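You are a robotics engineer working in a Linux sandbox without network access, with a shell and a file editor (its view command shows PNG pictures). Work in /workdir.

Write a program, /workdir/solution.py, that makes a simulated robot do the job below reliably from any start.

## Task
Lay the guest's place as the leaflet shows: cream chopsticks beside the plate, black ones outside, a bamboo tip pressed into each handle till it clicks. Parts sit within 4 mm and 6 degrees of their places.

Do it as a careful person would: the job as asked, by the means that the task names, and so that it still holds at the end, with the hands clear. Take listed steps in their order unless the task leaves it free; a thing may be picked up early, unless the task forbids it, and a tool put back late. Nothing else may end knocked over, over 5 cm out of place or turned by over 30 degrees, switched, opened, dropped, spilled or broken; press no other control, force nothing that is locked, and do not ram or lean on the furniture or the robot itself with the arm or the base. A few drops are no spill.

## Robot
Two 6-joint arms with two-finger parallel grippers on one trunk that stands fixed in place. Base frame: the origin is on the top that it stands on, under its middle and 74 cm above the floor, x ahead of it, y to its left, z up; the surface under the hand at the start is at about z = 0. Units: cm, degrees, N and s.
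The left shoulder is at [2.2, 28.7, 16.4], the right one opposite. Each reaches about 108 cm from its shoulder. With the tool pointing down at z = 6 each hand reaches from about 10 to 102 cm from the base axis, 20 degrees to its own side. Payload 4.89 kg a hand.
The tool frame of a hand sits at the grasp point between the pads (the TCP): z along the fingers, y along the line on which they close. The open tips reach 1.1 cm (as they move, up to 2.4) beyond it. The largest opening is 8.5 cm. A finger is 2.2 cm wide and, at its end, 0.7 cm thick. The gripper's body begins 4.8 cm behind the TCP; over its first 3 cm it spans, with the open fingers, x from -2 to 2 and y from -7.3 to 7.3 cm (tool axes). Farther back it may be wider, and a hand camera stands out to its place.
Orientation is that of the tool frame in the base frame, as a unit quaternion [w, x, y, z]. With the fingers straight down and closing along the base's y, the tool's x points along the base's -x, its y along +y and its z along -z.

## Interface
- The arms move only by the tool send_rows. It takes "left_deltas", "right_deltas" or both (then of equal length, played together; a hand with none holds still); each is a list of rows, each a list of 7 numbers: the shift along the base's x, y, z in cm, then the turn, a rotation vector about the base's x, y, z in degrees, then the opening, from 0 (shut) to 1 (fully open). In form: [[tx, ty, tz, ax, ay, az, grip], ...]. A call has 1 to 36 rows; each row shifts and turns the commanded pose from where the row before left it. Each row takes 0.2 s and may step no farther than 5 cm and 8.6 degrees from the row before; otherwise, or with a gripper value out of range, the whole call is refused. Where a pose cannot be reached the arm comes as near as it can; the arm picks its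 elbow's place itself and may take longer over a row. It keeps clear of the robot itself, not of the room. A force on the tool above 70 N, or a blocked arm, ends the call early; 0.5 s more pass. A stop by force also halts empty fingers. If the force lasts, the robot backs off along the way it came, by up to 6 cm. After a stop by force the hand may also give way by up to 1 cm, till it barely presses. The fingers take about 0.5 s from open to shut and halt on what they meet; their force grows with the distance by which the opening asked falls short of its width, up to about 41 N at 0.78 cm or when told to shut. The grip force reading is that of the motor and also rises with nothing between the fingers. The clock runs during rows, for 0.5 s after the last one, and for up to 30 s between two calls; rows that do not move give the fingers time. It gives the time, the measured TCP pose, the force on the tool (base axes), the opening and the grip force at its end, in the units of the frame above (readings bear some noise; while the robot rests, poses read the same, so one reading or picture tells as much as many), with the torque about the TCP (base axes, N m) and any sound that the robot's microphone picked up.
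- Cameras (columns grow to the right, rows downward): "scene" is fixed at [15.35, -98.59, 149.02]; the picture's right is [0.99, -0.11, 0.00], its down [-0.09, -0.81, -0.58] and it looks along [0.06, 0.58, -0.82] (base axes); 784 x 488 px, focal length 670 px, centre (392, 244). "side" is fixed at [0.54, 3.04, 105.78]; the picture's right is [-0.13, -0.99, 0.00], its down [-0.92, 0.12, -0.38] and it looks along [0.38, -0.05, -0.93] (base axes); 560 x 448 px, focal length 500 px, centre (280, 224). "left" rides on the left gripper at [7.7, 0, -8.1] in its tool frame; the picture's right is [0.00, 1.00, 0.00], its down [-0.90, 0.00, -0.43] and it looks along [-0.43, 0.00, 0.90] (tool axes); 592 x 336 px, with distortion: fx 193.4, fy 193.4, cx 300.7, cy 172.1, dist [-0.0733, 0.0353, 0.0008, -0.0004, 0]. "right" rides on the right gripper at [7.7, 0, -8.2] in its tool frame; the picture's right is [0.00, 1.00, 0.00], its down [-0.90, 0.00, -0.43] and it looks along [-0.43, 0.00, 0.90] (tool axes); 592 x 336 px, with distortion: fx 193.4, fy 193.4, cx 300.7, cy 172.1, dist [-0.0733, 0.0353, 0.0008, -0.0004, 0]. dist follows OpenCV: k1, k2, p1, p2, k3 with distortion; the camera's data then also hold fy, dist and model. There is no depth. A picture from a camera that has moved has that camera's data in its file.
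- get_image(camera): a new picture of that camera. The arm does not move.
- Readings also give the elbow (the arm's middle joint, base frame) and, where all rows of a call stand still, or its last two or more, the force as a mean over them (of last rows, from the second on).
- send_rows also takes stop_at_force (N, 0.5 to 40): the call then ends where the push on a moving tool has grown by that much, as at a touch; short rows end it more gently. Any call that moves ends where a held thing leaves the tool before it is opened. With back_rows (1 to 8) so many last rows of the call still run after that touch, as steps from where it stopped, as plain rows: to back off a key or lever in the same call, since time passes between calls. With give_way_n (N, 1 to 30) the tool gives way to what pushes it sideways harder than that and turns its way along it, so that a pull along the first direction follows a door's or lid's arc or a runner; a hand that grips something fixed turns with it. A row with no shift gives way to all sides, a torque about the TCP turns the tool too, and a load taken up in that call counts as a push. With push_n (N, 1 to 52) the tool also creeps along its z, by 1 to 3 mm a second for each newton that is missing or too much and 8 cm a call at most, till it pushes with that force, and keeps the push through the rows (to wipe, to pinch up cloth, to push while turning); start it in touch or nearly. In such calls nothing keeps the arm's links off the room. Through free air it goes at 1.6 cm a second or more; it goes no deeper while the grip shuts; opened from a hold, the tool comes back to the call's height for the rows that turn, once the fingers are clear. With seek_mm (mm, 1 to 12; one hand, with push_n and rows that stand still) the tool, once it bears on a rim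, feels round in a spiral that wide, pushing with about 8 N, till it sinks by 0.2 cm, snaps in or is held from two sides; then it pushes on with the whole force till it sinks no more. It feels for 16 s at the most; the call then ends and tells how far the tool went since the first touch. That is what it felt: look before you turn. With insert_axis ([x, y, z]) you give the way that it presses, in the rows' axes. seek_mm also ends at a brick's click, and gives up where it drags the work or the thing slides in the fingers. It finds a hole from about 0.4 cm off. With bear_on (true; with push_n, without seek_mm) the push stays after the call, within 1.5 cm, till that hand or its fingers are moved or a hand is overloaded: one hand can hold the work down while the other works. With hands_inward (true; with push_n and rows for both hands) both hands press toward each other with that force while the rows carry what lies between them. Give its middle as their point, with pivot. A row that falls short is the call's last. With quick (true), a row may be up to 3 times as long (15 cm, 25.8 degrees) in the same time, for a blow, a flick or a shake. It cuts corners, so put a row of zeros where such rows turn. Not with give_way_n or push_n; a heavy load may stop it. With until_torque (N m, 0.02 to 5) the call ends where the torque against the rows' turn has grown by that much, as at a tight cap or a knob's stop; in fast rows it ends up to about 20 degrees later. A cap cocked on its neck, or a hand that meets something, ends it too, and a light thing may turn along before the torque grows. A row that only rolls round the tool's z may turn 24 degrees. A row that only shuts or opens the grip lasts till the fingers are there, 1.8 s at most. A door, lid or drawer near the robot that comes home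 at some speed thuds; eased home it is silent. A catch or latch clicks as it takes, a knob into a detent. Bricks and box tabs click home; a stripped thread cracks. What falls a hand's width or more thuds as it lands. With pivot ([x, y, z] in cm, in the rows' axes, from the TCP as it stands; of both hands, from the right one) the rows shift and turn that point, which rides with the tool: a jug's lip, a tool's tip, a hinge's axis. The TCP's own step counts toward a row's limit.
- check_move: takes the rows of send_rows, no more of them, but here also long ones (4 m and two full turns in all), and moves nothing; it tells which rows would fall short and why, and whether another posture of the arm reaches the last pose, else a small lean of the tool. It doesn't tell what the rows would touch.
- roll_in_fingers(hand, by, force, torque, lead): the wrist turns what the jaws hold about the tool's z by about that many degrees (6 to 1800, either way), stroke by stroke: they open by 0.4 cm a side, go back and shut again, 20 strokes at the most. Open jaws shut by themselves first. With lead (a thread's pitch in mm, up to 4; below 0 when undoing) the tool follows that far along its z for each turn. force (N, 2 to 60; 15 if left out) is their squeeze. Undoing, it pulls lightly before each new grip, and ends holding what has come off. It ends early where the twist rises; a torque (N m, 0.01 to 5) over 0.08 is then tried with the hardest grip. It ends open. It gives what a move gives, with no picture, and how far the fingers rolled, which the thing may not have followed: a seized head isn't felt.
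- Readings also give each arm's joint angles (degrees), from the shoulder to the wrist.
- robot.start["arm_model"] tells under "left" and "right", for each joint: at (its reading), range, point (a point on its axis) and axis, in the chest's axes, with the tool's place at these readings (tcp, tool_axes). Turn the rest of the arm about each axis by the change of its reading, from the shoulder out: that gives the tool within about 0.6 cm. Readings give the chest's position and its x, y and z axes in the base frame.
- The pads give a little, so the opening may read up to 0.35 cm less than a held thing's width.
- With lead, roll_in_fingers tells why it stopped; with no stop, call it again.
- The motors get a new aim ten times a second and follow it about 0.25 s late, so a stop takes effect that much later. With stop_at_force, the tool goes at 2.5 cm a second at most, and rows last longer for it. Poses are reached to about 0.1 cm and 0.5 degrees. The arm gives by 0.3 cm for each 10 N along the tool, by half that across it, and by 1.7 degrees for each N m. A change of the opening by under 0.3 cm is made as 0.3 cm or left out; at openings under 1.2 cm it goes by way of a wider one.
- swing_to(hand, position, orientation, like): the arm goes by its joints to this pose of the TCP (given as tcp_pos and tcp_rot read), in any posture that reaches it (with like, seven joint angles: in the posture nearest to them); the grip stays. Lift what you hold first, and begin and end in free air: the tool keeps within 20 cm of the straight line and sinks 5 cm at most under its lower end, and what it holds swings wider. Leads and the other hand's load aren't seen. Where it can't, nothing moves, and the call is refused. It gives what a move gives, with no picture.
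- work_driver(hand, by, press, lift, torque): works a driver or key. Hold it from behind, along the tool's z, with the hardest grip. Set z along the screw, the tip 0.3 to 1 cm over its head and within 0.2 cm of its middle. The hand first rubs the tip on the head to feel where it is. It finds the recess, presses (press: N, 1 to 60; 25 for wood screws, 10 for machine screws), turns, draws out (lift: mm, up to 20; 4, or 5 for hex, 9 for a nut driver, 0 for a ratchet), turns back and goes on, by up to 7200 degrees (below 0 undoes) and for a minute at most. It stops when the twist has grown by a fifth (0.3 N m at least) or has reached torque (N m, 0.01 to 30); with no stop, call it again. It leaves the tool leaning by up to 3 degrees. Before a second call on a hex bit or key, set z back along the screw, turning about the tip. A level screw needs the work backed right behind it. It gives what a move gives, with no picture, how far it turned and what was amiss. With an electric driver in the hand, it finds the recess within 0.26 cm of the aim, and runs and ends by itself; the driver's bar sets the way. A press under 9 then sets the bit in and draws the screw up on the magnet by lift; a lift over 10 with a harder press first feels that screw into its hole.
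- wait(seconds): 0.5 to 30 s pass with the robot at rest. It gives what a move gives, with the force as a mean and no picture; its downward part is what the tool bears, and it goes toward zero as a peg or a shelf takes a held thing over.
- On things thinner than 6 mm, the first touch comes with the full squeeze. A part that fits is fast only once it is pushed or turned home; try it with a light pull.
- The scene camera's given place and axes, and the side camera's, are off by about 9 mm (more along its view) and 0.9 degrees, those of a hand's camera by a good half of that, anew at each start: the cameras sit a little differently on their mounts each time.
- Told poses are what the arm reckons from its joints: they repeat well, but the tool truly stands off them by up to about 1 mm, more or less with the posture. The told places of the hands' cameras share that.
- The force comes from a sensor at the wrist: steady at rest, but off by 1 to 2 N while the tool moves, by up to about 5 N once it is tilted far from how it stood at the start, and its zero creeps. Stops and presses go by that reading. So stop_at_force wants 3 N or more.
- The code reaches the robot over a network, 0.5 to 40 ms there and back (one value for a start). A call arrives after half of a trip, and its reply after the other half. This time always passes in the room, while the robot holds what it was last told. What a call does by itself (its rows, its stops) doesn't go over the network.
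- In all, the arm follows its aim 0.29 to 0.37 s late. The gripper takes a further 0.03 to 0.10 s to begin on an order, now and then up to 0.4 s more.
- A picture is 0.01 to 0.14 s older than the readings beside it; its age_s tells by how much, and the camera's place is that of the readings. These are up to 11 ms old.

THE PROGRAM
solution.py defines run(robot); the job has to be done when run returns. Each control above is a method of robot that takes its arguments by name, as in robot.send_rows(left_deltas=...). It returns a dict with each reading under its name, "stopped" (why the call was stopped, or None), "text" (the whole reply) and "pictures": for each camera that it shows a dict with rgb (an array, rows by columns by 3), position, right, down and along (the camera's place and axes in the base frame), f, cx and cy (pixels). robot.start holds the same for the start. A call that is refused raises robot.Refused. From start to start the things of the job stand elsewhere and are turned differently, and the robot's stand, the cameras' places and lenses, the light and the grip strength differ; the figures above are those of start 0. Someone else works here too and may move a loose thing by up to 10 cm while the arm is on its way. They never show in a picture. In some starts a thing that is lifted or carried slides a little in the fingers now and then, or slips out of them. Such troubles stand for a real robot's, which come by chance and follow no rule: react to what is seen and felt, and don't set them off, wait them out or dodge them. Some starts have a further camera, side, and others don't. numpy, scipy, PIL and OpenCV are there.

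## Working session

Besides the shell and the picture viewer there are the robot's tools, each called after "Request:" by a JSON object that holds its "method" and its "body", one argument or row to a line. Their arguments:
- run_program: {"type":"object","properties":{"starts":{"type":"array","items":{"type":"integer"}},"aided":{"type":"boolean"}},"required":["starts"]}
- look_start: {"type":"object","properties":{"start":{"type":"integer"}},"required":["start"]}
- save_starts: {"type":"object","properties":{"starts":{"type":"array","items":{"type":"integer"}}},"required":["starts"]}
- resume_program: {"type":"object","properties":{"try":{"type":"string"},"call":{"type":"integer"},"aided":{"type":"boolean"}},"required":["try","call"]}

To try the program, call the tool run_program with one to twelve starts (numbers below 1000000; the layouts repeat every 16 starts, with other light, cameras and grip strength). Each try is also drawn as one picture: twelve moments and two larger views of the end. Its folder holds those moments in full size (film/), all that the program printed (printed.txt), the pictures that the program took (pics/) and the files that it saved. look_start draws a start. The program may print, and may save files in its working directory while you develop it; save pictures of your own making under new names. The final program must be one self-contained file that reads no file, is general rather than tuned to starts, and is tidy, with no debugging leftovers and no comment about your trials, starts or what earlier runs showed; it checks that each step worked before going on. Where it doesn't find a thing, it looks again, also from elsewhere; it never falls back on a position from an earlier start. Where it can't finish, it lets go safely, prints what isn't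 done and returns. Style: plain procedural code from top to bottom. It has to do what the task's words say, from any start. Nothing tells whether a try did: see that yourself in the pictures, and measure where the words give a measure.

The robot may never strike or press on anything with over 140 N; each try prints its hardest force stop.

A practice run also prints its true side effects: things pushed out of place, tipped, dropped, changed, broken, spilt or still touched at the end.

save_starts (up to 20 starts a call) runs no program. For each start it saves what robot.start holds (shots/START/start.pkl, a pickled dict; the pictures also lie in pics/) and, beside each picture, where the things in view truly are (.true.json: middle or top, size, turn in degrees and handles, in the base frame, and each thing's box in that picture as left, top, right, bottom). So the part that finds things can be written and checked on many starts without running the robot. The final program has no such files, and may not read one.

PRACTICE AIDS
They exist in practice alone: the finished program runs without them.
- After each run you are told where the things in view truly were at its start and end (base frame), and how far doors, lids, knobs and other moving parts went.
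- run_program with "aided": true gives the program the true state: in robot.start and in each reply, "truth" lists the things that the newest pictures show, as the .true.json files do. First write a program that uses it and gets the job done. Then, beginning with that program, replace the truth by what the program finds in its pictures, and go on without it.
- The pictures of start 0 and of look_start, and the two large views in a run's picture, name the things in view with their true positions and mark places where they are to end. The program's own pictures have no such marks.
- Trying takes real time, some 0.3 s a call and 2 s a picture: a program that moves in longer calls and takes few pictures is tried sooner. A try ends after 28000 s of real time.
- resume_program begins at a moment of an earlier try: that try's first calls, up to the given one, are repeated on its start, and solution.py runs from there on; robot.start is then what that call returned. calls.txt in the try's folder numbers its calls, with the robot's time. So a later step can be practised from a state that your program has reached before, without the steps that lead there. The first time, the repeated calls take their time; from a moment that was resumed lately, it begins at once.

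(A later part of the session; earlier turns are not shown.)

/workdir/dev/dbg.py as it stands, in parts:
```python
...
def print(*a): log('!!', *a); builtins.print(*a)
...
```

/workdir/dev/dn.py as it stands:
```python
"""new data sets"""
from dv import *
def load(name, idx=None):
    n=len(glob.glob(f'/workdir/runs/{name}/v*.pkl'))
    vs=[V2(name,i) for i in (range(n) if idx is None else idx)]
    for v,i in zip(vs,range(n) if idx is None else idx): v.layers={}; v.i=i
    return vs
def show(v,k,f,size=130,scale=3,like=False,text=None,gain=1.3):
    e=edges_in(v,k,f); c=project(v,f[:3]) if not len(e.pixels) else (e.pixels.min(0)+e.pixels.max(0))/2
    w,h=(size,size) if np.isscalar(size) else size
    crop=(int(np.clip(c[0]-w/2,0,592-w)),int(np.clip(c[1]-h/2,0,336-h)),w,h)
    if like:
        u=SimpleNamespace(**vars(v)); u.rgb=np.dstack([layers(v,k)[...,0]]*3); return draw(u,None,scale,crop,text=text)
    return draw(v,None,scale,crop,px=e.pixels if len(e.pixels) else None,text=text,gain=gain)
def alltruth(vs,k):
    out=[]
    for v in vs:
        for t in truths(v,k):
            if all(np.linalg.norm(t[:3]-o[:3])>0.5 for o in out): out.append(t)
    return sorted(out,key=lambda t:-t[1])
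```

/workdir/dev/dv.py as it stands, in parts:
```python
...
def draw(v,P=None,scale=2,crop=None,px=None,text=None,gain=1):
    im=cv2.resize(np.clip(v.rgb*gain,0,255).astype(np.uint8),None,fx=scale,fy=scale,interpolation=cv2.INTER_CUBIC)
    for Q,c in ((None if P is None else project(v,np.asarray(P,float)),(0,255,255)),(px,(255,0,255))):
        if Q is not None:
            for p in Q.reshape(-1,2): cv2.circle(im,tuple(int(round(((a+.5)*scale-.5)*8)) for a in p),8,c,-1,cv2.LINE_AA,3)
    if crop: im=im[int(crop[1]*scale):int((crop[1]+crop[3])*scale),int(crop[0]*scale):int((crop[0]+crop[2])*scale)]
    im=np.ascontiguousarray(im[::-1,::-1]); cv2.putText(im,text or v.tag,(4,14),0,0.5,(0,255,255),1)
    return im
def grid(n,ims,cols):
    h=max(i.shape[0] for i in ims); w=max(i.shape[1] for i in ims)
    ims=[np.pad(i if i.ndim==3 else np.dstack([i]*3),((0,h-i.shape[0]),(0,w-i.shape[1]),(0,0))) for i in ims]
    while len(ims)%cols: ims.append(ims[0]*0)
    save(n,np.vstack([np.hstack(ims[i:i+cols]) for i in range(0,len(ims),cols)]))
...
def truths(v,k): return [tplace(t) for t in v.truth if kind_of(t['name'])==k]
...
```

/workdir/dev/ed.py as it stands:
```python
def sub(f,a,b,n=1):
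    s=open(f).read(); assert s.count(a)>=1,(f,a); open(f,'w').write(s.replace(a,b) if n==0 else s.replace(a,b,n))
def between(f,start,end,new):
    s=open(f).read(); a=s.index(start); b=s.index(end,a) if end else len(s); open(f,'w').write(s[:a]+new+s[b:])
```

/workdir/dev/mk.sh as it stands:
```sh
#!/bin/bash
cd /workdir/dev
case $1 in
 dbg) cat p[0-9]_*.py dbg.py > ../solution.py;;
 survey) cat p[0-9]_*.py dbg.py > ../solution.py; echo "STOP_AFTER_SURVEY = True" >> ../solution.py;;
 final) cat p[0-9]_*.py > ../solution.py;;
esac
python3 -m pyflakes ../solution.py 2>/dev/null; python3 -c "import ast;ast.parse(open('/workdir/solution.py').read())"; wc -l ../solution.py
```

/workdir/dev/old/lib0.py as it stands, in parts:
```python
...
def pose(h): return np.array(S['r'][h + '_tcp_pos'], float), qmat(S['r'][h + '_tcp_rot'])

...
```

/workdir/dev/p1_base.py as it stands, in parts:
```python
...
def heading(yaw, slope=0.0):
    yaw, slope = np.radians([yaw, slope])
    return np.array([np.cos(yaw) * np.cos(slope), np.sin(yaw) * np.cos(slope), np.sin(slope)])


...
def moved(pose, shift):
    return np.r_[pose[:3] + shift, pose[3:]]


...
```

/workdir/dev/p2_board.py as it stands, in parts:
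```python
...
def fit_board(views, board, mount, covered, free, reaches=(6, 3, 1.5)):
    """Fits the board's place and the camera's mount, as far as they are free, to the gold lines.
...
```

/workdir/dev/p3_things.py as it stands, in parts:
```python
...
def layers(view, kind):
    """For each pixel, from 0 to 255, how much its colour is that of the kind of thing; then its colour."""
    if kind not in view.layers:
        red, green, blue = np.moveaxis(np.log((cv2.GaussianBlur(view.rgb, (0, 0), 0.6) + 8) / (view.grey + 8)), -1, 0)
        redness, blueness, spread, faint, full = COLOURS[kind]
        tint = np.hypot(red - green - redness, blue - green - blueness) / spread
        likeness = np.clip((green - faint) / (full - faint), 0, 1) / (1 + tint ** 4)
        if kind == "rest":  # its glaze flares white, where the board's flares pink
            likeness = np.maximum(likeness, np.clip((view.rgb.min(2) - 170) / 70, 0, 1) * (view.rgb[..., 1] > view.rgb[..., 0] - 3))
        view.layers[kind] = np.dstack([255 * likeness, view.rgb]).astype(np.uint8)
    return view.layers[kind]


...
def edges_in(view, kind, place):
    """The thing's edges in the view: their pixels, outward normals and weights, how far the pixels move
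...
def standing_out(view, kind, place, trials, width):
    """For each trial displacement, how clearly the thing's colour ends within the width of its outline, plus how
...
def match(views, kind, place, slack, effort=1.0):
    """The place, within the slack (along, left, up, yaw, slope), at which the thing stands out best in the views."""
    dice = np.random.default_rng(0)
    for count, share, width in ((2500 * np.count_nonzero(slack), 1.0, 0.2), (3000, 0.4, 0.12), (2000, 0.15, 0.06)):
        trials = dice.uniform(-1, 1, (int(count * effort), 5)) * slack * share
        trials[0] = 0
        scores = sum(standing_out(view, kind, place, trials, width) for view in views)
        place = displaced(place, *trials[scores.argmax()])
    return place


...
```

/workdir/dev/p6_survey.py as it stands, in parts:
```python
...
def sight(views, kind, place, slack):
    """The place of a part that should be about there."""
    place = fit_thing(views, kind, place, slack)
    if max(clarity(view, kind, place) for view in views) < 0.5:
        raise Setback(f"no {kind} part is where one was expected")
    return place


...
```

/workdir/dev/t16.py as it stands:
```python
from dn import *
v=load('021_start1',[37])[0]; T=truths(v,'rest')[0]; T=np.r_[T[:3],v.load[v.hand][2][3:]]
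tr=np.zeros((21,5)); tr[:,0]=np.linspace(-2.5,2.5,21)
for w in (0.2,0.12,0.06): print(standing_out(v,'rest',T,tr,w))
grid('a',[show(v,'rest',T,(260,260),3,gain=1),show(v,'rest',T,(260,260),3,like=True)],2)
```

View /workdir/view/a.png

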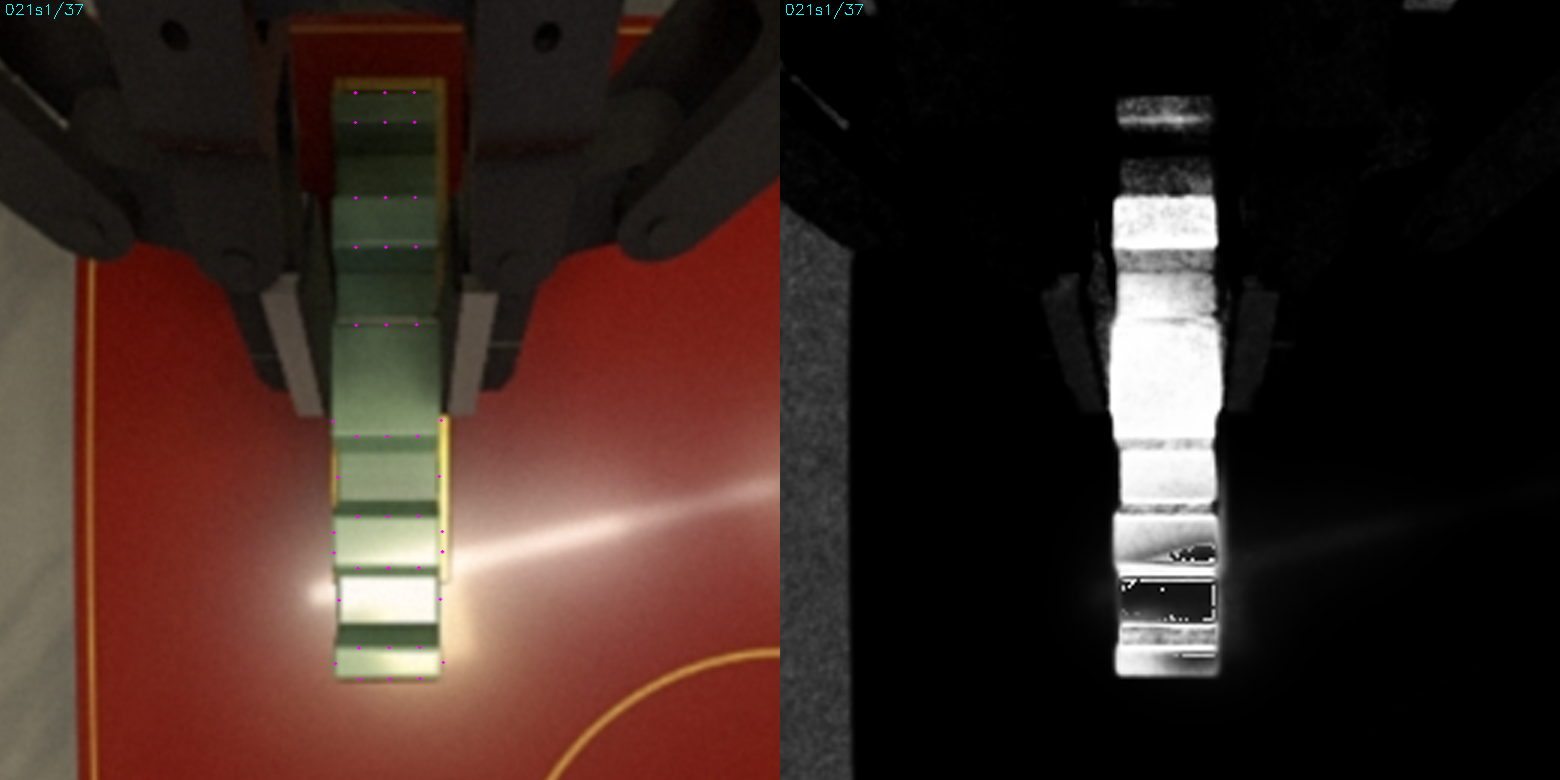

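```bash
cd /workdir/dev; python3 - <<'E'
from ed import *
sub('p3_things.py','view.rgb[..., 0] - 3))','view.rgb[..., 0] - 10))')
sub('p3_things.py','''        scores = sum(standing_out(view, kind, place, trials, width) for view in views)
''','''        scores = sum(standing_out(view, kind, place, trials, width) for view in views) - 0.05 * np.hypot(*trials[:, :2].T)
''')
sub('p3_things.py','stands out best in the views."""','stands out best in the views.\n    Of two places that look alike, the nearer wins."""')
E
python3 t16.py; python3 ts.py '021_*' '019_*' 2>/dev/null | cut -c1-200 | grep -v cup; ./mk.sh dbg
```

```text
[0.77 0.87 0.76 0.72 0.88 0.89 0.78 0.73 0.87 0.99 1.22 0.77 0.64 0.54 0.67 0.71 0.73 0.6  0.67 0.87 0.52]
[0.64 0.59 0.57 0.54 0.66 0.78 0.59 0.55 0.76 0.77 1.09 0.59 0.56 0.4  0.5  0.46 0.5  0.47 0.47 0.74 0.42]
[0.44 0.45 0.3  0.38 0.46 0.5  0.44 0.38 0.54 0.52 0.83 0.43 0.43 0.32 0.39 0.34 0.32 0.29 0.32 0.52 0.32]
black inspect 34 mean [0.  0.  0.  0.1] sd [0.08 0.04 0.   0.45] clar min 0.88 BAD []
black set_down+0 8 mean [ 0.01  0.06 -0.    0.05] sd [0.03 0.04 0.   0.22] clar min 1.21 BAD []
black set_down+8 6 mean [ 0.    0.08 -0.    0.14] sd [0.03 0.02 0.   0.05] clar min 1.27 BAD []
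black set_down-16 4 mean [ 0.27  0.02 -0.    0.05] sd [0.03 0.01 0.   0.05] clar min 1.20 BAD []
black take+0 2 mean [-0.01  0.06 -0.    0.03] sd [0.   0.   0.   0.01] clar min 0.97 BAD []
black take+8 12 mean [-0.01  0.05 -0.   -0.27] sd [0.06 0.04 0.   0.4 ] clar min 1.03 BAD []
black take-16 2 mean [nan nan nan nan] sd [nan nan nan nan] clar min 0.77 BAD [('021s0/70', array([0.31, 0.02])), ('021s0/70', array([0.31, 0.02]))]
black take-8 2 mean [nan nan nan nan] sd [nan nan nan nan] clar min 0.72 BAD [('021s0/58', array([0.31, 0.16])), ('021s0/58', array([0.32, 0.14]))]
cream inspect 32 mean [0.02 0.01 0.   0.03] sd [0.06 0.05 0.   0.29] clar min 1.13 BAD [('021s0/43', array([-0.32,  0.05])), ('021s0/43', array([-0.32,  0.05]))]
cream set_down+0 4 mean [-0.03  0.   -0.   -0.07] sd [0.03 0.01 0.   0.14] clar min 1.24 BAD []
cream set_down+24 4 mean [-0.09 -0.02 -0.    0.32] sd [0.   0.06 0.   0.4 ] clar min 1.36 BAD []
cream set_down+8 8 mean [-0.    0.05 -0.    0.1 ] sd [0.03 0.03 0.   0.42] clar min 1.21 BAD []
cream take+0 2 mean [ 0.06  0.05  0.   -0.1 ] sd [0. 0. 0. 0.] clar min 1.14 BAD []
cream take+24 4 mean [-0.03  0.02  0.    0.37] sd [0.08 0.01 0.   0.04] clar min 1.28 BAD []
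cream take+8 10 mean [ 0.09  0.03  0.   -0.17] sd [0.03 0.03 0.   0.12] clar min 1.18 BAD []
rest inspect 14 mean [0.02 0.03 0.   0.33] sd [0.04 0.05 0.   0.72] clar min 1.17 BAD []
rest set_down 54 mean [-0.    0.02  0.   -0.03] sd [0.07 0.05 0.   0.43] clar min 1.14 BAD []
rest take 18 mean [ 0.02  0.05  0.   -0.21] sd [0.04 0.05 0.   0.28] clar min 1.10 BAD []
tip take 14 mean [-0.    0.02  0.   -0.18] sd [0.03 0.04 0.   0.24] clar min 1.34 BAD []
1300 ../solution.py
```

Request:
{"method": "run_program", "body": {
  "starts": [0,1,7,14],
  "aided": true
}}

```text
start 0: the program ran to its end; ended at 975 s after 724 calls; force stops 0; side effects: none; picture: runs/023_start0/film.png
truly, at the start (base frame, cm): lacquer place board middle [30.2, 3.4, 0.7], turned -86.0 degrees; chopstick rest middle [26.2, 43.2, 1.4], turned -93.0 degrees; bone plate middle [43.0, 39.0, 1.7], turned -93.0 degrees; handleless cup middle [30.4, 32.0, 3.1], turned -93.0 degrees; cream chopstick handle middle [25.9, -22.2, 2.2], turned -87.0 degrees; cream chopstick handle middle [26.2, -27.2, 2.2], turned -87.0 degrees; black chopstick handle middle [26.4, -32.2, 2.2], turned -87.0 degrees; black chopstick handle middle [26.7, -37.2, 2.2], turned -87.0 degrees; bamboo tip middle [41.0, -21.5, 2.0], turned -87.0 degrees; bamboo tip middle [41.3, -26.5, 2.0], turned -87.0 degrees; bamboo tip middle [41.5, -31.4, 2.0], turned -87.0 degrees; bamboo tip middle [41.8, -36.5, 2.0], turned -87.0 degrees; place setting leaflet middle [58.6, 3.5, 13.3], turned -90.0 degrees; china tray middle [37.0, 39.4, 0.7], turned -93.0 degrees; chopstick tray middle [32.2, -29.4, 1.1], turned -87.0 degrees
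truly, at the end (base frame, cm): lacquer place board middle [30.0, 3.4, 0.7], turned -86.0 degrees; chopstick rest middle [36.2, -4.3, 1.9], turned -86.0 degrees; bone plate middle [23.5, 11.5, 2.2], turned -18.0 degrees; handleless cup middle [37.6, 11.9, 3.6], turned -88.0 degrees; cream chopstick handle middle [28.1, -0.4, 2.0], turned -86.0 degrees; cream chopstick handle middle [28.4, -3.0, 2.0], turned -86.0 degrees; black chopstick handle middle [28.5, -6.8, 2.0], turned -86.0 degrees; black chopstick handle middle [28.6, -9.4, 2.0], turned -86.0 degrees; bamboo tip middle [39.2, 0.4, 2.7], turned -84.0 degrees; bamboo tip middle [39.5, -2.1, 2.8], turned -84.0 degrees; bamboo tip middle [39.6, -6.0, 2.7], turned -87.0 degrees; bamboo tip middle [39.9, -8.6, 2.8], turned -84.0 degrees; china tray middle [37.0, 39.4, 0.7], turned -93.0 degrees; red napkin middle [51.5, -83.8, 2.3], its own corners [[47.6, -81.2, 0.1], [51.3, -93.6, 0.1], [55.9, -82.3, 3.9], [54.9, -72.1, 0.4]], 18% lying open; chopstick tray middle [32.2, -29.4, 1.1], turned -87.0 degrees
Setback: the left hand was held up on its way.
Setback: the board has moved.
Setback: the board has moved.
Setback: the board has moved.
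Setback: the board has moved.
Not done: plate.
errors [0.14 0.07 0.13 0.09 0.17 0.15 0.15 0.17 0.05 0.15 1.35]
calls {'send_rows': 363, 'check_move': 216, 'get_image': 145} real 1519 cpu 47

start 1: the program ran to its end; ended at 1071 s after 828 calls; force stops 0; side effects: none; picture: runs/023_start1/film.png
truly, at the start (base frame, cm): lacquer place board middle [30.3, -0.5, 0.7], turned -13.0 degrees; chopstick rest middle [28.5, 39.3, 1.4], turned -97.0 degrees; bone plate middle [45.0, 34.1, 1.7], turned -97.0 degrees; handleless cup middle [31.9, 27.8, 3.1], turned -97.0 degrees; cream chopstick handle middle [30.0, -24.7, 2.2], turned -88.0 degrees; cream chopstick handle middle [30.1, -29.7, 2.2], turned -88.0 degrees; black chopstick handle middle [30.3, -34.7, 2.2], turned -88.0 degrees; black chopstick handle middle [30.4, -39.7, 2.2], turned -88.0 degrees; bamboo tip middle [45.1, -24.4, 2.0], turned -88.0 degrees; bamboo tip middle [45.2, -29.4, 2.0], turned -88.0 degrees; bamboo tip middle [45.4, -34.3, 2.0], turned -89.0 degrees; bamboo tip middle [45.5, -39.4, 2.0], turned -88.0 degrees; place setting leaflet middle [64.0, -3.4, 13.3], turned -89.0 degrees; chopstick tray middle [36.2, -32.1, 1.1], turned -88.0 degrees; china tray middle [39.0, 34.9, 0.7], turned -97.0 degrees
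truly, at the end (base frame, cm): lacquer place board middle [30.3, -0.5, 0.7], turned -13.0 degrees; chopstick rest middle [39.5, 3.1, 1.9], turned -12.0 degrees; bone plate middle [21.9, -5.6, 2.2], turned -62.0 degrees; handleless cup middle [24.5, 9.4, 3.6], turned -109.0 degrees; cream chopstick handle middle [33.5, -3.4, 2.0], turned -13.0 degrees; cream chopstick handle middle [36.0, -4.1, 2.0], turned -12.0 degrees; black chopstick handle middle [39.7, -4.9, 2.0], turned -12.0 degrees; black chopstick handle middle [42.3, -5.4, 2.0], turned -12.0 degrees; bamboo tip middle [35.9, 7.4, 2.8], turned -11.0 degrees; bamboo tip middle [38.4, 6.8, 2.8], turned -11.0 degrees; bamboo tip middle [42.1, 5.9, 2.7], turned -14.0 degrees; bamboo tip middle [44.6, 5.5, 2.8], turned -12.0 degrees; china tray middle [39.0, 34.9, 0.7], turned -97.0 degrees; chopstick tray middle [36.2, -32.1, 1.1], turned -89.0 degrees
Setback: the board has moved.
Setback: the board has moved.
Setback: the board has moved.
Setback: the board has moved.
Setback: the board has moved.
Not done: plate.
errors [0.1  0.12 0.08 0.06 0.15 0.05 0.07 0.17 0.15 0.2  2.18]
calls {'send_rows': 412, 'check_move': 245, 'get_image': 171} real 1697 cpu 69

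start 7: the program ran to its end; ended at 1011 s after 759 calls; force stops 0; side effects: none; picture: runs/023_start7/film.png
truly, at the start (base frame, cm): lacquer place board middle [31.0, 9.2, 0.7], turned 169.0 degrees; chopstick rest middle [26.2, 46.3, 1.4], turned -94.0 degrees; bone plate middle [42.9, 41.9, 1.7], turned -94.0 degrees; handleless cup middle [30.2, 35.0, 3.1], turned -94.0 degrees; cream chopstick handle middle [30.1, -16.1, 2.2], turned -87.0 degrees; cream chopstick handle middle [30.4, -21.1, 2.2], turned -87.0 degrees; black chopstick handle middle [30.6, -26.1, 2.2], turned -87.0 degrees; black chopstick handle middle [30.9, -31.1, 2.2], turned -87.0 degrees; bamboo tip middle [45.2, -15.4, 2.0], turned -87.0 degrees; bamboo tip middle [45.5, -20.4, 2.0], turned -87.0 degrees; bamboo tip middle [45.7, -25.3, 2.0], turned -87.0 degrees; bamboo tip middle [46.0, -30.4, 2.0], turned -87.0 degrees; place setting leaflet middle [65.6, 11.0, 13.3], turned -94.0 degrees; chopstick tray middle [36.4, -23.3, 1.1], turned -87.0 degrees; china tray middle [36.9, 42.3, 0.7], turned -94.0 degrees
truly, at the end (base frame, cm): lacquer place board middle [31.2, 9.6, 0.7], turned 168.0 degrees; chopstick rest middle [22.0, 5.9, 1.9], turned -11.0 degrees; bone plate middle [40.9, 11.4, 2.2], turned -110.0 degrees; handleless cup middle [37.2, -0.1, 3.6], turned -104.0 degrees; cream chopstick handle middle [28.0, 12.5, 2.0], turned 168.0 degrees; cream chopstick handle middle [25.5, 13.0, 2.0], turned 168.0 degrees; black chopstick handle middle [21.7, 13.8, 2.0], turned 169.0 degrees; black chopstick handle middle [19.2, 14.3, 2.0], turned 168.0 degrees; bamboo tip middle [25.7, 1.7, 2.8], turned 169.0 degrees; bamboo tip middle [23.2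, 2.1, 2.8], turned 170.0 degrees; bamboo tip middle [19.5, 2.9, 2.8], turned 167.0 degrees; bamboo tip middle [17.0, 3.4, 2.8], turned 170.0 degrees; china tray middle [36.9, 42.3, 0.7], turned -94.0 degrees; red napkin middle [56.5, -78.9, 2.3], its own corners [[52.6, -76.2, 0.1], [56.3, -88.6, 0.1], [60.8, -77.3, 3.9], [59.8, -67.1, 0.4]], 18% lying open
Setback: the board has moved.
Setback: the board has moved.
Setback: the board has moved.
Setback: the board has moved.
Setback: the board has moved.
Not done: plate.
errors [0.07 0.04 0.05 0.06 0.04 0.16 0.06 0.07 0.07 0.14 1.76]
calls {'send_rows': 381, 'check_move': 222, 'get_image': 156} real 1593 cpu 52

start 14: the program ran to its end; ended at 1182 s after 893 calls; force stops 0; side effects: none; picture: runs/023_start14/film.png
truly, at the start (base frame, cm): lacquer place board middle [30.5, -1.2, 0.7], turned 86.0 degrees; chopstick rest middle [25.5, 36.4, 1.4], turned -88.0 degrees; bone plate middle [42.6, 33.9, 1.7], turned -88.0 degrees; handleless cup middle [30.7, 25.6, 3.1], turned -88.0 degrees; cream chopstick handle middle [32.1, -26.0, 2.2], turned -90.0 degrees; cream chopstick handle middle [32.1, -31.0, 2.2], turned -90.0 degrees; black chopstick handle middle [32.1, -36.0, 2.2], turned -90.0 degrees; black chopstick handle middle [32.1, -41.0, 2.2], turned -90.0 degrees; bamboo tip middle [47.3, -26.0, 2.0], turned -90.0 degrees; bamboo tip middle [47.3, -31.0, 2.0], turned -90.0 degrees; bamboo tip middle [47.3, -36.0, 2.0], turned -90.0 degrees; bamboo tip middle [47.3, -41.0, 2.0], turned -90.0 degrees; place setting leaflet middle [66.0, -0.9, 13.3], turned -90.0 degrees; chopstick tray middle [38.1, -33.5, 1.1], turned -90.0 degrees; china tray middle [36.6, 33.7, 0.7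], turned -88.0 degrees
truly, at the end (base frame, cm): lacquer place board middle [30.5, -1.2, 0.7], turned 86.0 degrees; chopstick rest middle [25.7, 7.4, 1.9], turned -95.0 degrees; bone plate middle [35.6, -8.4, 2.2], turned 59.0 degrees; handleless cup middle [21.7, -8.3, 3.6], turned -93.0 degrees; cream chopstick handle middle [33.0, 2.3, 2.0], turned 86.0 degrees; cream chopstick handle middle [33.1, 4.9, 2.0], turned 86.0 degrees; black chopstick handle middle [33.5, 8.7, 2.0], turned 86.0 degrees; black chopstick handle middle [33.7, 11.3, 2.0], turned 85.0 degrees; bamboo tip middle [21.9, 3.1, 2.8], turned 87.0 degrees; bamboo tip middle [22.0, 5.7, 2.8], turned 84.0 degrees; bamboo tip middle [22.4, 9.5, 2.8], turned 84.0 degrees; bamboo tip middle [22.4, 12.2, 2.8], turned 84.0 degrees; china tray middle [36.6, 33.7, 0.7], turned -88.0 degrees; chopstick tray middle [38.1, -33.5, 1.1], turned -90.0 degrees
Setback: the board has moved.
Setback: the board has moved.
Setback: the board has moved.
Setback: the board has moved.
Setback: the board has moved.
Not done: plate.
errors [0.02 0.05 0.09 0.05 0.05 0.1  0.11 0.09 0.18 0.04 1.3 ]
calls {'send_rows': 424, 'check_move': 302, 'get_image': 167} real 1835 cpu 54
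```

```bash
cd /workdir/dev; grep -A42 -m1 "== lay plate" ../runs/023_start0/log.txt | cut -c1-220; grep -A22 -m1 "== lay plate" ../runs/023_start1/log.txt | cut -c1-220
```

```text
== lay plate [42.94 39.12  1.7   1.57  0.  ] t 647.7
   plan ('left', array([ -1.34,  -7.57,   1.72, -10.  ,   0.  ,  52.  ]), 160)
  [v081 left take carry lay call 461]
     sight plate moved [0.12 0.05 0.   0.   0.  ] err [0.06 0.18 0.   0.  ] clar [1.22]
     feel left ['take'] asked 4.01 went 4.07 aside [-0.06 -0.   -0.02] False [ 0.  -1.1  1.1]
     miss left ['travel', 'carry'] [ 0.08 -0.08 -0.09 -0.19 -0.26  0.04]
  [v082 left set_down carry lay call 468]
     sight plate moved [-0.57 -2.17 -0.61  0.    0.  ] err [ 1.8  -1.   -0.19  4.  ] clar [0.96]
     miss left ['set_down', 'carry'] [ 0.05 -0.06 -0.   -0.27  0.42 -0.14]
  >> 671.9 left set_down carry lay : stopped in row 19 (left hand): touch [ 0.1 -0.6  0.8] 0.43
     feel left ['set_down'] asked 2.05 went 1.53 aside [ 0.09  0.02 -0.  ] True [ 0.1 -0.6  0.8]
     miss left ['release', 'set_down'] [-0.11 -0.03  0.02 -0.01 -0.11 -0.5 ]
  [v083 left inspect lay call 475]
     sight plate moved [0.45 1.92 0.   0.   0.  ] err [0.09 0.02 0.   0.  ] clar [1.43]
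  [v084 left inspect lay call 478]
     sight plate moved [0.32 0.15 0.   0.   0.  ] err [0.02 0.37 0.   0.  ] clar [1.42 0.52]
     inspect plate False [-0.95 -1.57] board err [0.03 0.46]
   plan ('left', array([ 5.89, -4.94,  1.72, 50.  ,  0.  , 52.  ]), 100)
     miss left ['travel', 'take'] [ 0.03  0.01  0.07  0.06 -0.04  0.05]
  [v085 left take carry lay call 482]
     sight plate moved [-0.36 -0.13  0.    0.    0.  ] err [ 0.05 -0.01  0.    0.  ] clar [1.28]
     feel left ['take'] asked 4.02 went 4.04 aside [ 0.08 -0.05 -0.04] False [ 1.7 -0.6  0.7]
  [v086 left set_down carry lay call 489]
!! Setback: the board has moved.
     miss left ['let_go'] [ 0.04 -0.02  0.08 -0.11 -0.   -0.11]
  >> 704.9 left let_go : stopped in row 15 (left hand): touch [ 0.6 -0.8 -1.7] 0.4
     feel left ['let_go'] asked 3.04 went 1.28 aside [-0.05 -0.04 -0.  ] True [ 0.6 -0.8 -1.7]
== survey t 709.6
     miss left ['travel', 'find_board'] [ 0.02  0.14 -0.01  0.12  0.02  0.12]
  [v087 left find_board survey call 499]
     miss left ['travel', 'inspect'] [0.02 0.02 0.08 0.28 0.21 0.21]
  [v088 left inspect survey call 502]
     sight rest moved [-0.08  0.    0.    0.12  0.  ] err [ 0.06 -0.02  0.    0.44  0.  ] clar [1.36]
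     inspect chopstick rest True [-0.01 -0.  ] board err [ 0.12 -0.  ]
  [v089 left inspect survey call 505]
     sight cream moved [-0.15  0.05  0.   -0.07  0.  ] err [-0.04 -0.02  0.03  0.24  0.1 ] clar [1.24]
     inspect cream handle 1 True [-0.01 -0.08] board err [0.05 0.04]
     miss left ['travel', 'inspect'] [ 0.04  0.07  0.03 -0.13 -0.17 -0.02]
  [v090 left inspect survey call 508]
     sight cream moved [ 0.19  0.04  0.   -0.3   0.  ] err [0.12 0.03 0.04 0.1  0.1 ] clar [1.21]
     inspect cream handle 2 True [-0.02  0.16] board err [0.07 0.06]
  [v091 left inspect survey call 511]
     sight black moved [-0.13  0.03 -0.   -0.21  0.  ] err [0.03 0.04 0.03 0.21 0.1 ] clar [1.01]
== lay plate [44.96 34.03  1.7   2.38  0.  ] t 567.5
   plan ('left', array([  -1.34,   -7.57,    1.72, -190.  ,    0.  ,  -52.  ]), 60)
     miss left ['travel', 'take'] [-0.07 -0.06 -0.07  0.02 -0.38  0.08]
  [v070 left take carry lay call 409]
     sight plate moved [-0.01  0.1   0.    0.    0.  ] err [-0.05  0.03  0.    0.  ] clar [1.29]
     feel left ['take'] asked 4.00 went 4.03 aside [0.04 0.02 0.03] False [0.5 0.6 0.6]
  [v071 left set_down carry lay call 416]
     sight plate moved [ 0.22  1.74 -1.3   0.    0.  ] err [-1.18  1.4  -0.88  4.  ] clar [1.3]
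     miss left ['set_down', 'carry'] [ 0.1  -0.06 -0.04 -0.15  0.16 -0.03]
     feel left ['set_down'] asked 1.39 went 1.34 aside [ 0.04 -0.02 -0.  ] False [ 0.2  0.6 -0.2]
     miss left ['release', 'set_down'] [-0.08  0.01 -0.07 -0.04 -0.34  0.53]
  [v072 left inspect lay call 423]
     sight plate moved [-0.26 -1.91  0.    0.    0.  ] err [ 0.01 -0.07  0.    0.  ] clar [1.32]
     miss left ['travel', 'inspect'] [ 0.01 -0.04 -0.07 -0.1  -0.1  -0.3 ]
  [v073 left inspect lay call 426]
     sight plate moved [ 0.03 -0.03  0.    0.    0.  ] err [ 0.05 -0.07  0.    0.  ] clar [1.32 1.27]
     inspect plate False [ 1.66 -1.19] board err [ 0.04 -0.  ]
   plan ('left', array([  -1.34,   -7.57,    1.72, -190.  ,    0.  ,  -52.  ]), 60)
     miss left ['travel', 'take'] [ 0.06  0.02 -0.08  0.04  0.16  0.  ]
  [v074 left take carry lay call 430]
     sight plate moved [-0.02  0.05  0.    0.    0.  ] err [-0.   -0.04  0.    0.  ] clar [1.36]
     feel left ['take'] asked 3.99 went 3.96 aside [0.1  0.1  0.03] False [ 0.1  0.1 -0.7]
  [v075 left set_down carry lay call 437]
```

View /workdir/runs/023_start0/film.png

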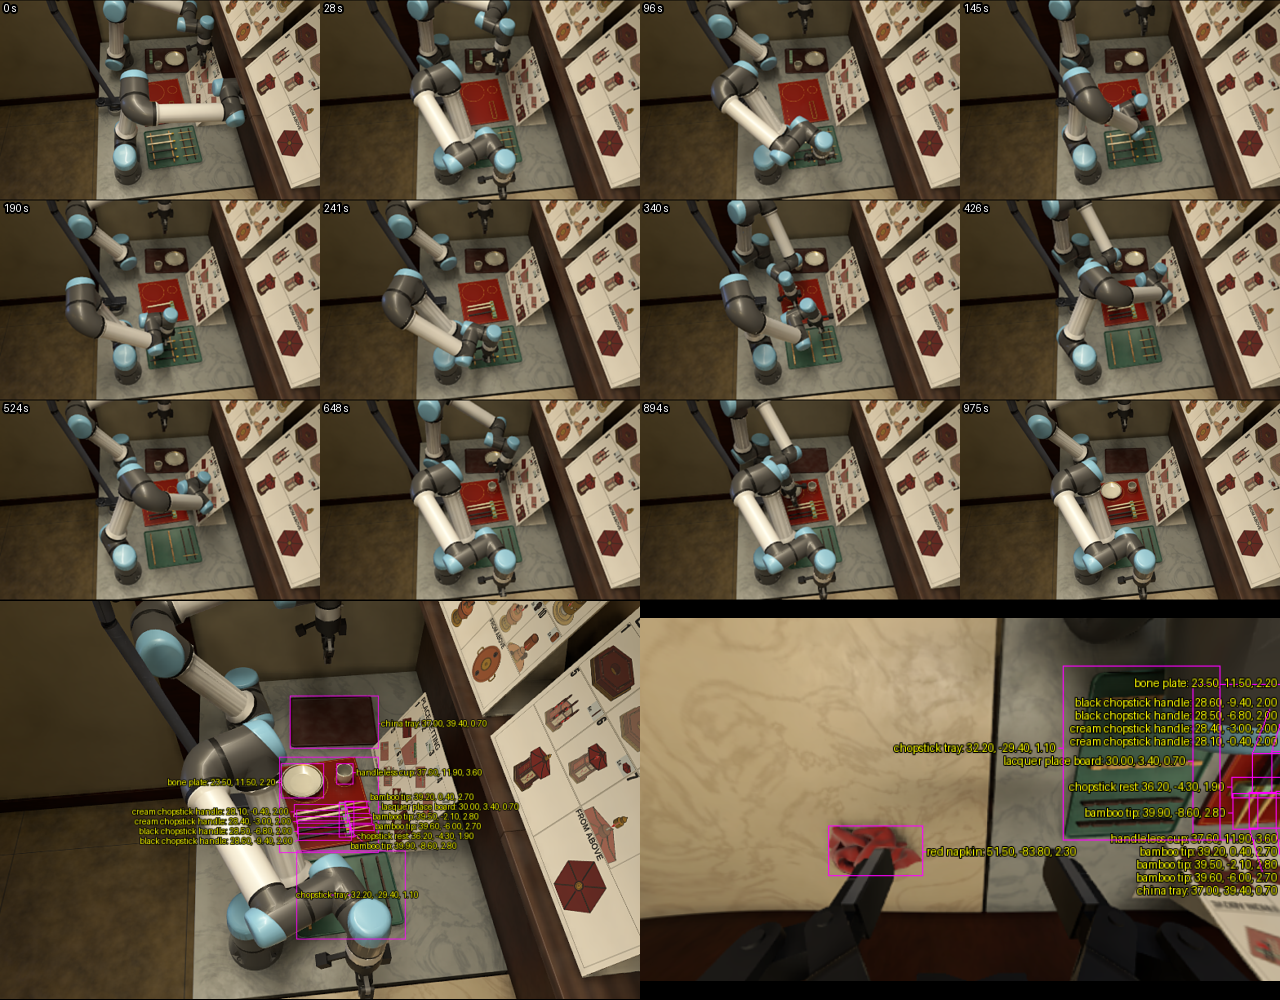

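```bash
cd /workdir/dev; cat > t16.py <<'E'
from dn import *
ims=[]
for r,i in (('023_start0',81),('023_start0',82),('023_start0',86),('023_start1',71),('023_start0',84),('023_start0',83)):
    v=load(r,[i])[0]; ld=v.load[v.hand]; T=truths(v,'plate')[0]
    print(v.tag,'expected',ld and ld[2],'truth',[(t['centre'],t['tilt'],t['yaw']) for t in v.truth if 'plate' in t['name']], v.jaws)
    ims.append(draw(v,None,1.3,px=edges_in(v,'plate',ld[2] if ld else T).pixels))
grid('a',ims,2)
E
python3 t16.py; grep -c "lay cup" ../runs/023_*/log.txt;  grep -A14 -m1 "== lay cup" ../runs/023_start1/log.txt | cut -c1-220
```

```text
023s0/81 expected None truth [([43.0, 39.0, 1.7], 0, -93.0)] 1.65
023s0/82 expected [24.87 10.83  4.12 74.11  0.26] truth [([25.0, 10.7, 3.7], 4, -20.0)] 0.43
023s0/86 expected [24.67 11.19  4.15 14.3  -0.16] truth [([24.8, 11.2, 3.6], 4, -80.0)] 0.4
023s1/71 expected [21.65 -3.45  4.22 46.95  0.16] truth [([21.7, -3.5, 3.8], 4, -52.0)] 0.49
023s0/84 expected None truth [([23.0, 11.7, 2.2], 0, -19.0)] 1.58
023s0/83 expected None truth [([23.0, 11.7, 2.2], 0, -19.0)] 1.58
../runs/023_start0/log.txt:1
../runs/023_start1/log.txt:1
../runs/023_start14/log.txt:1
../runs/023_start7/log.txt:1
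== lay cup [31.9  27.82  3.1  -1.24  0.  ] t 539.0
   plan ('left', array([0. , 0. , 1.2, 0. , 0. , 0. ]), 0)
  [v067 left take carry lay call 390]
     sight cup moved [0.06 0.05 0.   0.   0.  ] err [0.06 0.07 0.   0.  ] clar [1.09]
     miss left ['take', 'carry'] [-0.   -0.01  0.1   0.2   0.11 -0.  ]
     feel left ['take'] asked 4.05 went 3.98 aside [0.03 0.01 0.  ] False [0.6 0.3 0. ]
  [v068 left set_down carry lay call 397]
  >> 562.6 left set_down carry lay : stopped in row 22 (left hand): touch [0.4 0.2 0.6] 5.48
     feel left ['set_down'] asked 2.72 went 1.95 aside [-0.    0.08 -0.  ] True [0.4 0.2 0.6]
  [v069 left inspect lay call 404]
     sight cup moved [-0.02 -0.01  0.    0.    0.  ] err [ 0.02 -0.05  0.    0.  ] clar [1.5]
     inspect cup True [-0.03  0.11] board err [-0.05  0.02]
== lay plate [44.96 34.03  1.7   2.38  0.  ] t 567.5
   plan ('left', array([  -1.34,   -7.57,    1.72, -190.  ,    0.  ,  -52.  ]), 60)
     miss left ['travel', 'take'] [-0.07 -0.06 -0.07  0.02 -0.38  0.08]
```

View /workdir/view/a.png

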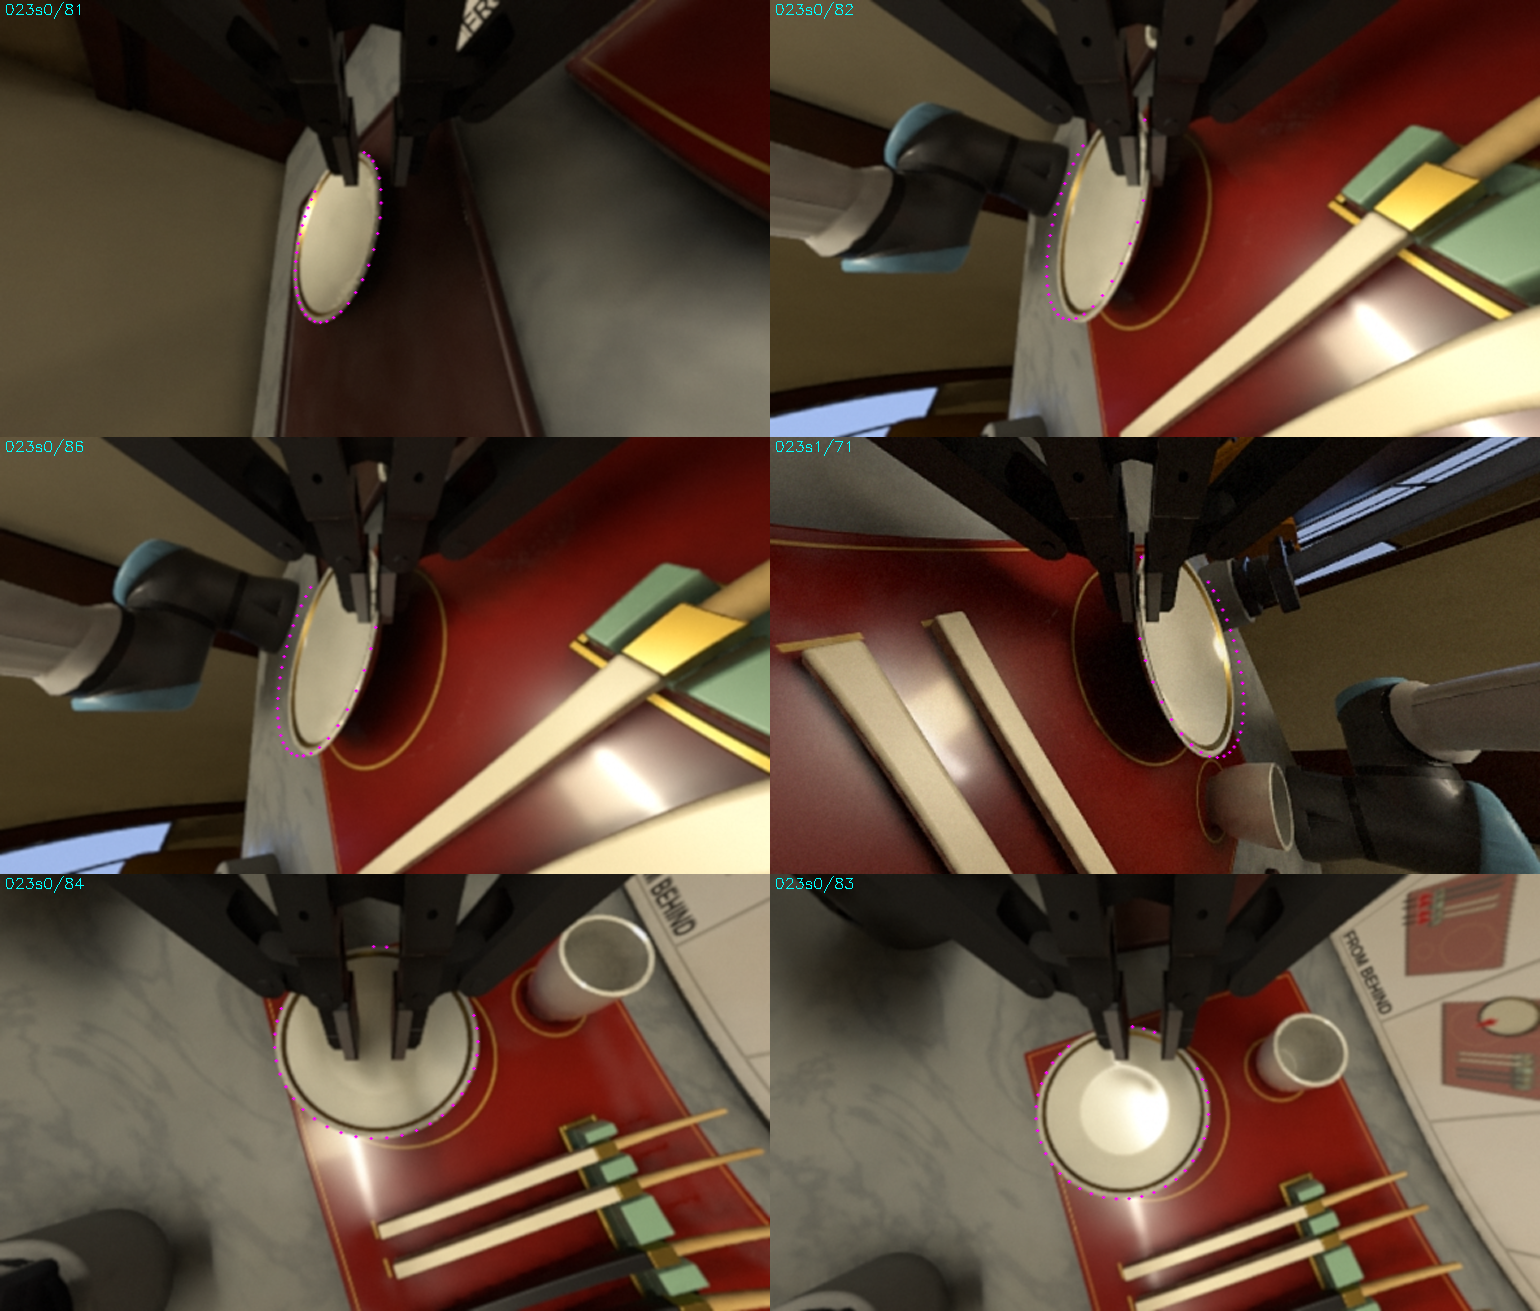

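```bash
cd /workdir/dev; cat > t17.py <<'E'
from dn import *
import multiprocessing as mp
def one(name):
    cv2.setNumThreads(1); out=[]; rng=np.random.default_rng(0)
    for v in load(name):
        if v.by[0] not in('set_down','inspect','join') or abs(v.pose[5])>40: continue
        T=truths(v,'board')
        if not T: continue
        T=np.r_[T[0][:3],v.board[3],0]; row=[]
        for F in (FREE_BOARD,FREE_BOARD*[[0.05],[0.05],[0.2]]):
            for s in (0.1,0.5):
                a=rng.uniform(0,360)
                b,_,n=fit_board([v],moved(T,s*heading(a)),v.mount,v.covered,F); row+=[*(b-T)[:2],n]
        out.append((v.tag,v.by[0],row))
    return out
with mp.Pool(2) as p: R=sum(p.map(one,['023_start0','023_start1','023_start7','023_start14']),[])
E=np.array([r[2] for r in R]).reshape(-1,4,3); e=np.linalg.norm(E[...,:2],axis=2)
print(len(R),'rms',np.sqrt((e**2).mean(0)),'n>0.2',(e>0.2).sum(0),'max',e.max(0),'min count',E[...,2].min(0))
for r,x,n in zip(R,e,E[:,2,2]):
    if x.max()>0.22 or n<35: print(r[0],r[1],x,n)
E
python3 t17.py | head -40
```

```text
238 rms [0.1  0.1  0.1  0.11] n>0.2 [6 6 6 8] max [0.47 0.51 0.34 0.5 ] min count [39. 21. 39. 22.]
023s0/84 inspect [0.47 0.36 0.34 0.13] 57.0
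023s7/47 join [0.23 0.23 0.23 0.23] 102.0
023s7/63 join [0.22 0.51 0.22 0.22] 39.0
023s7/76 inspect [0.32 0.32 0.32 0.3 ] 65.0
023s14/62 join [0.06 0.06 0.06 0.43] 50.0
023s14/63 set_down [0.05 0.05 0.05 0.27] 44.0
023s14/97 set_down [0.06 0.06 0.06 0.5 ] 50.0
```

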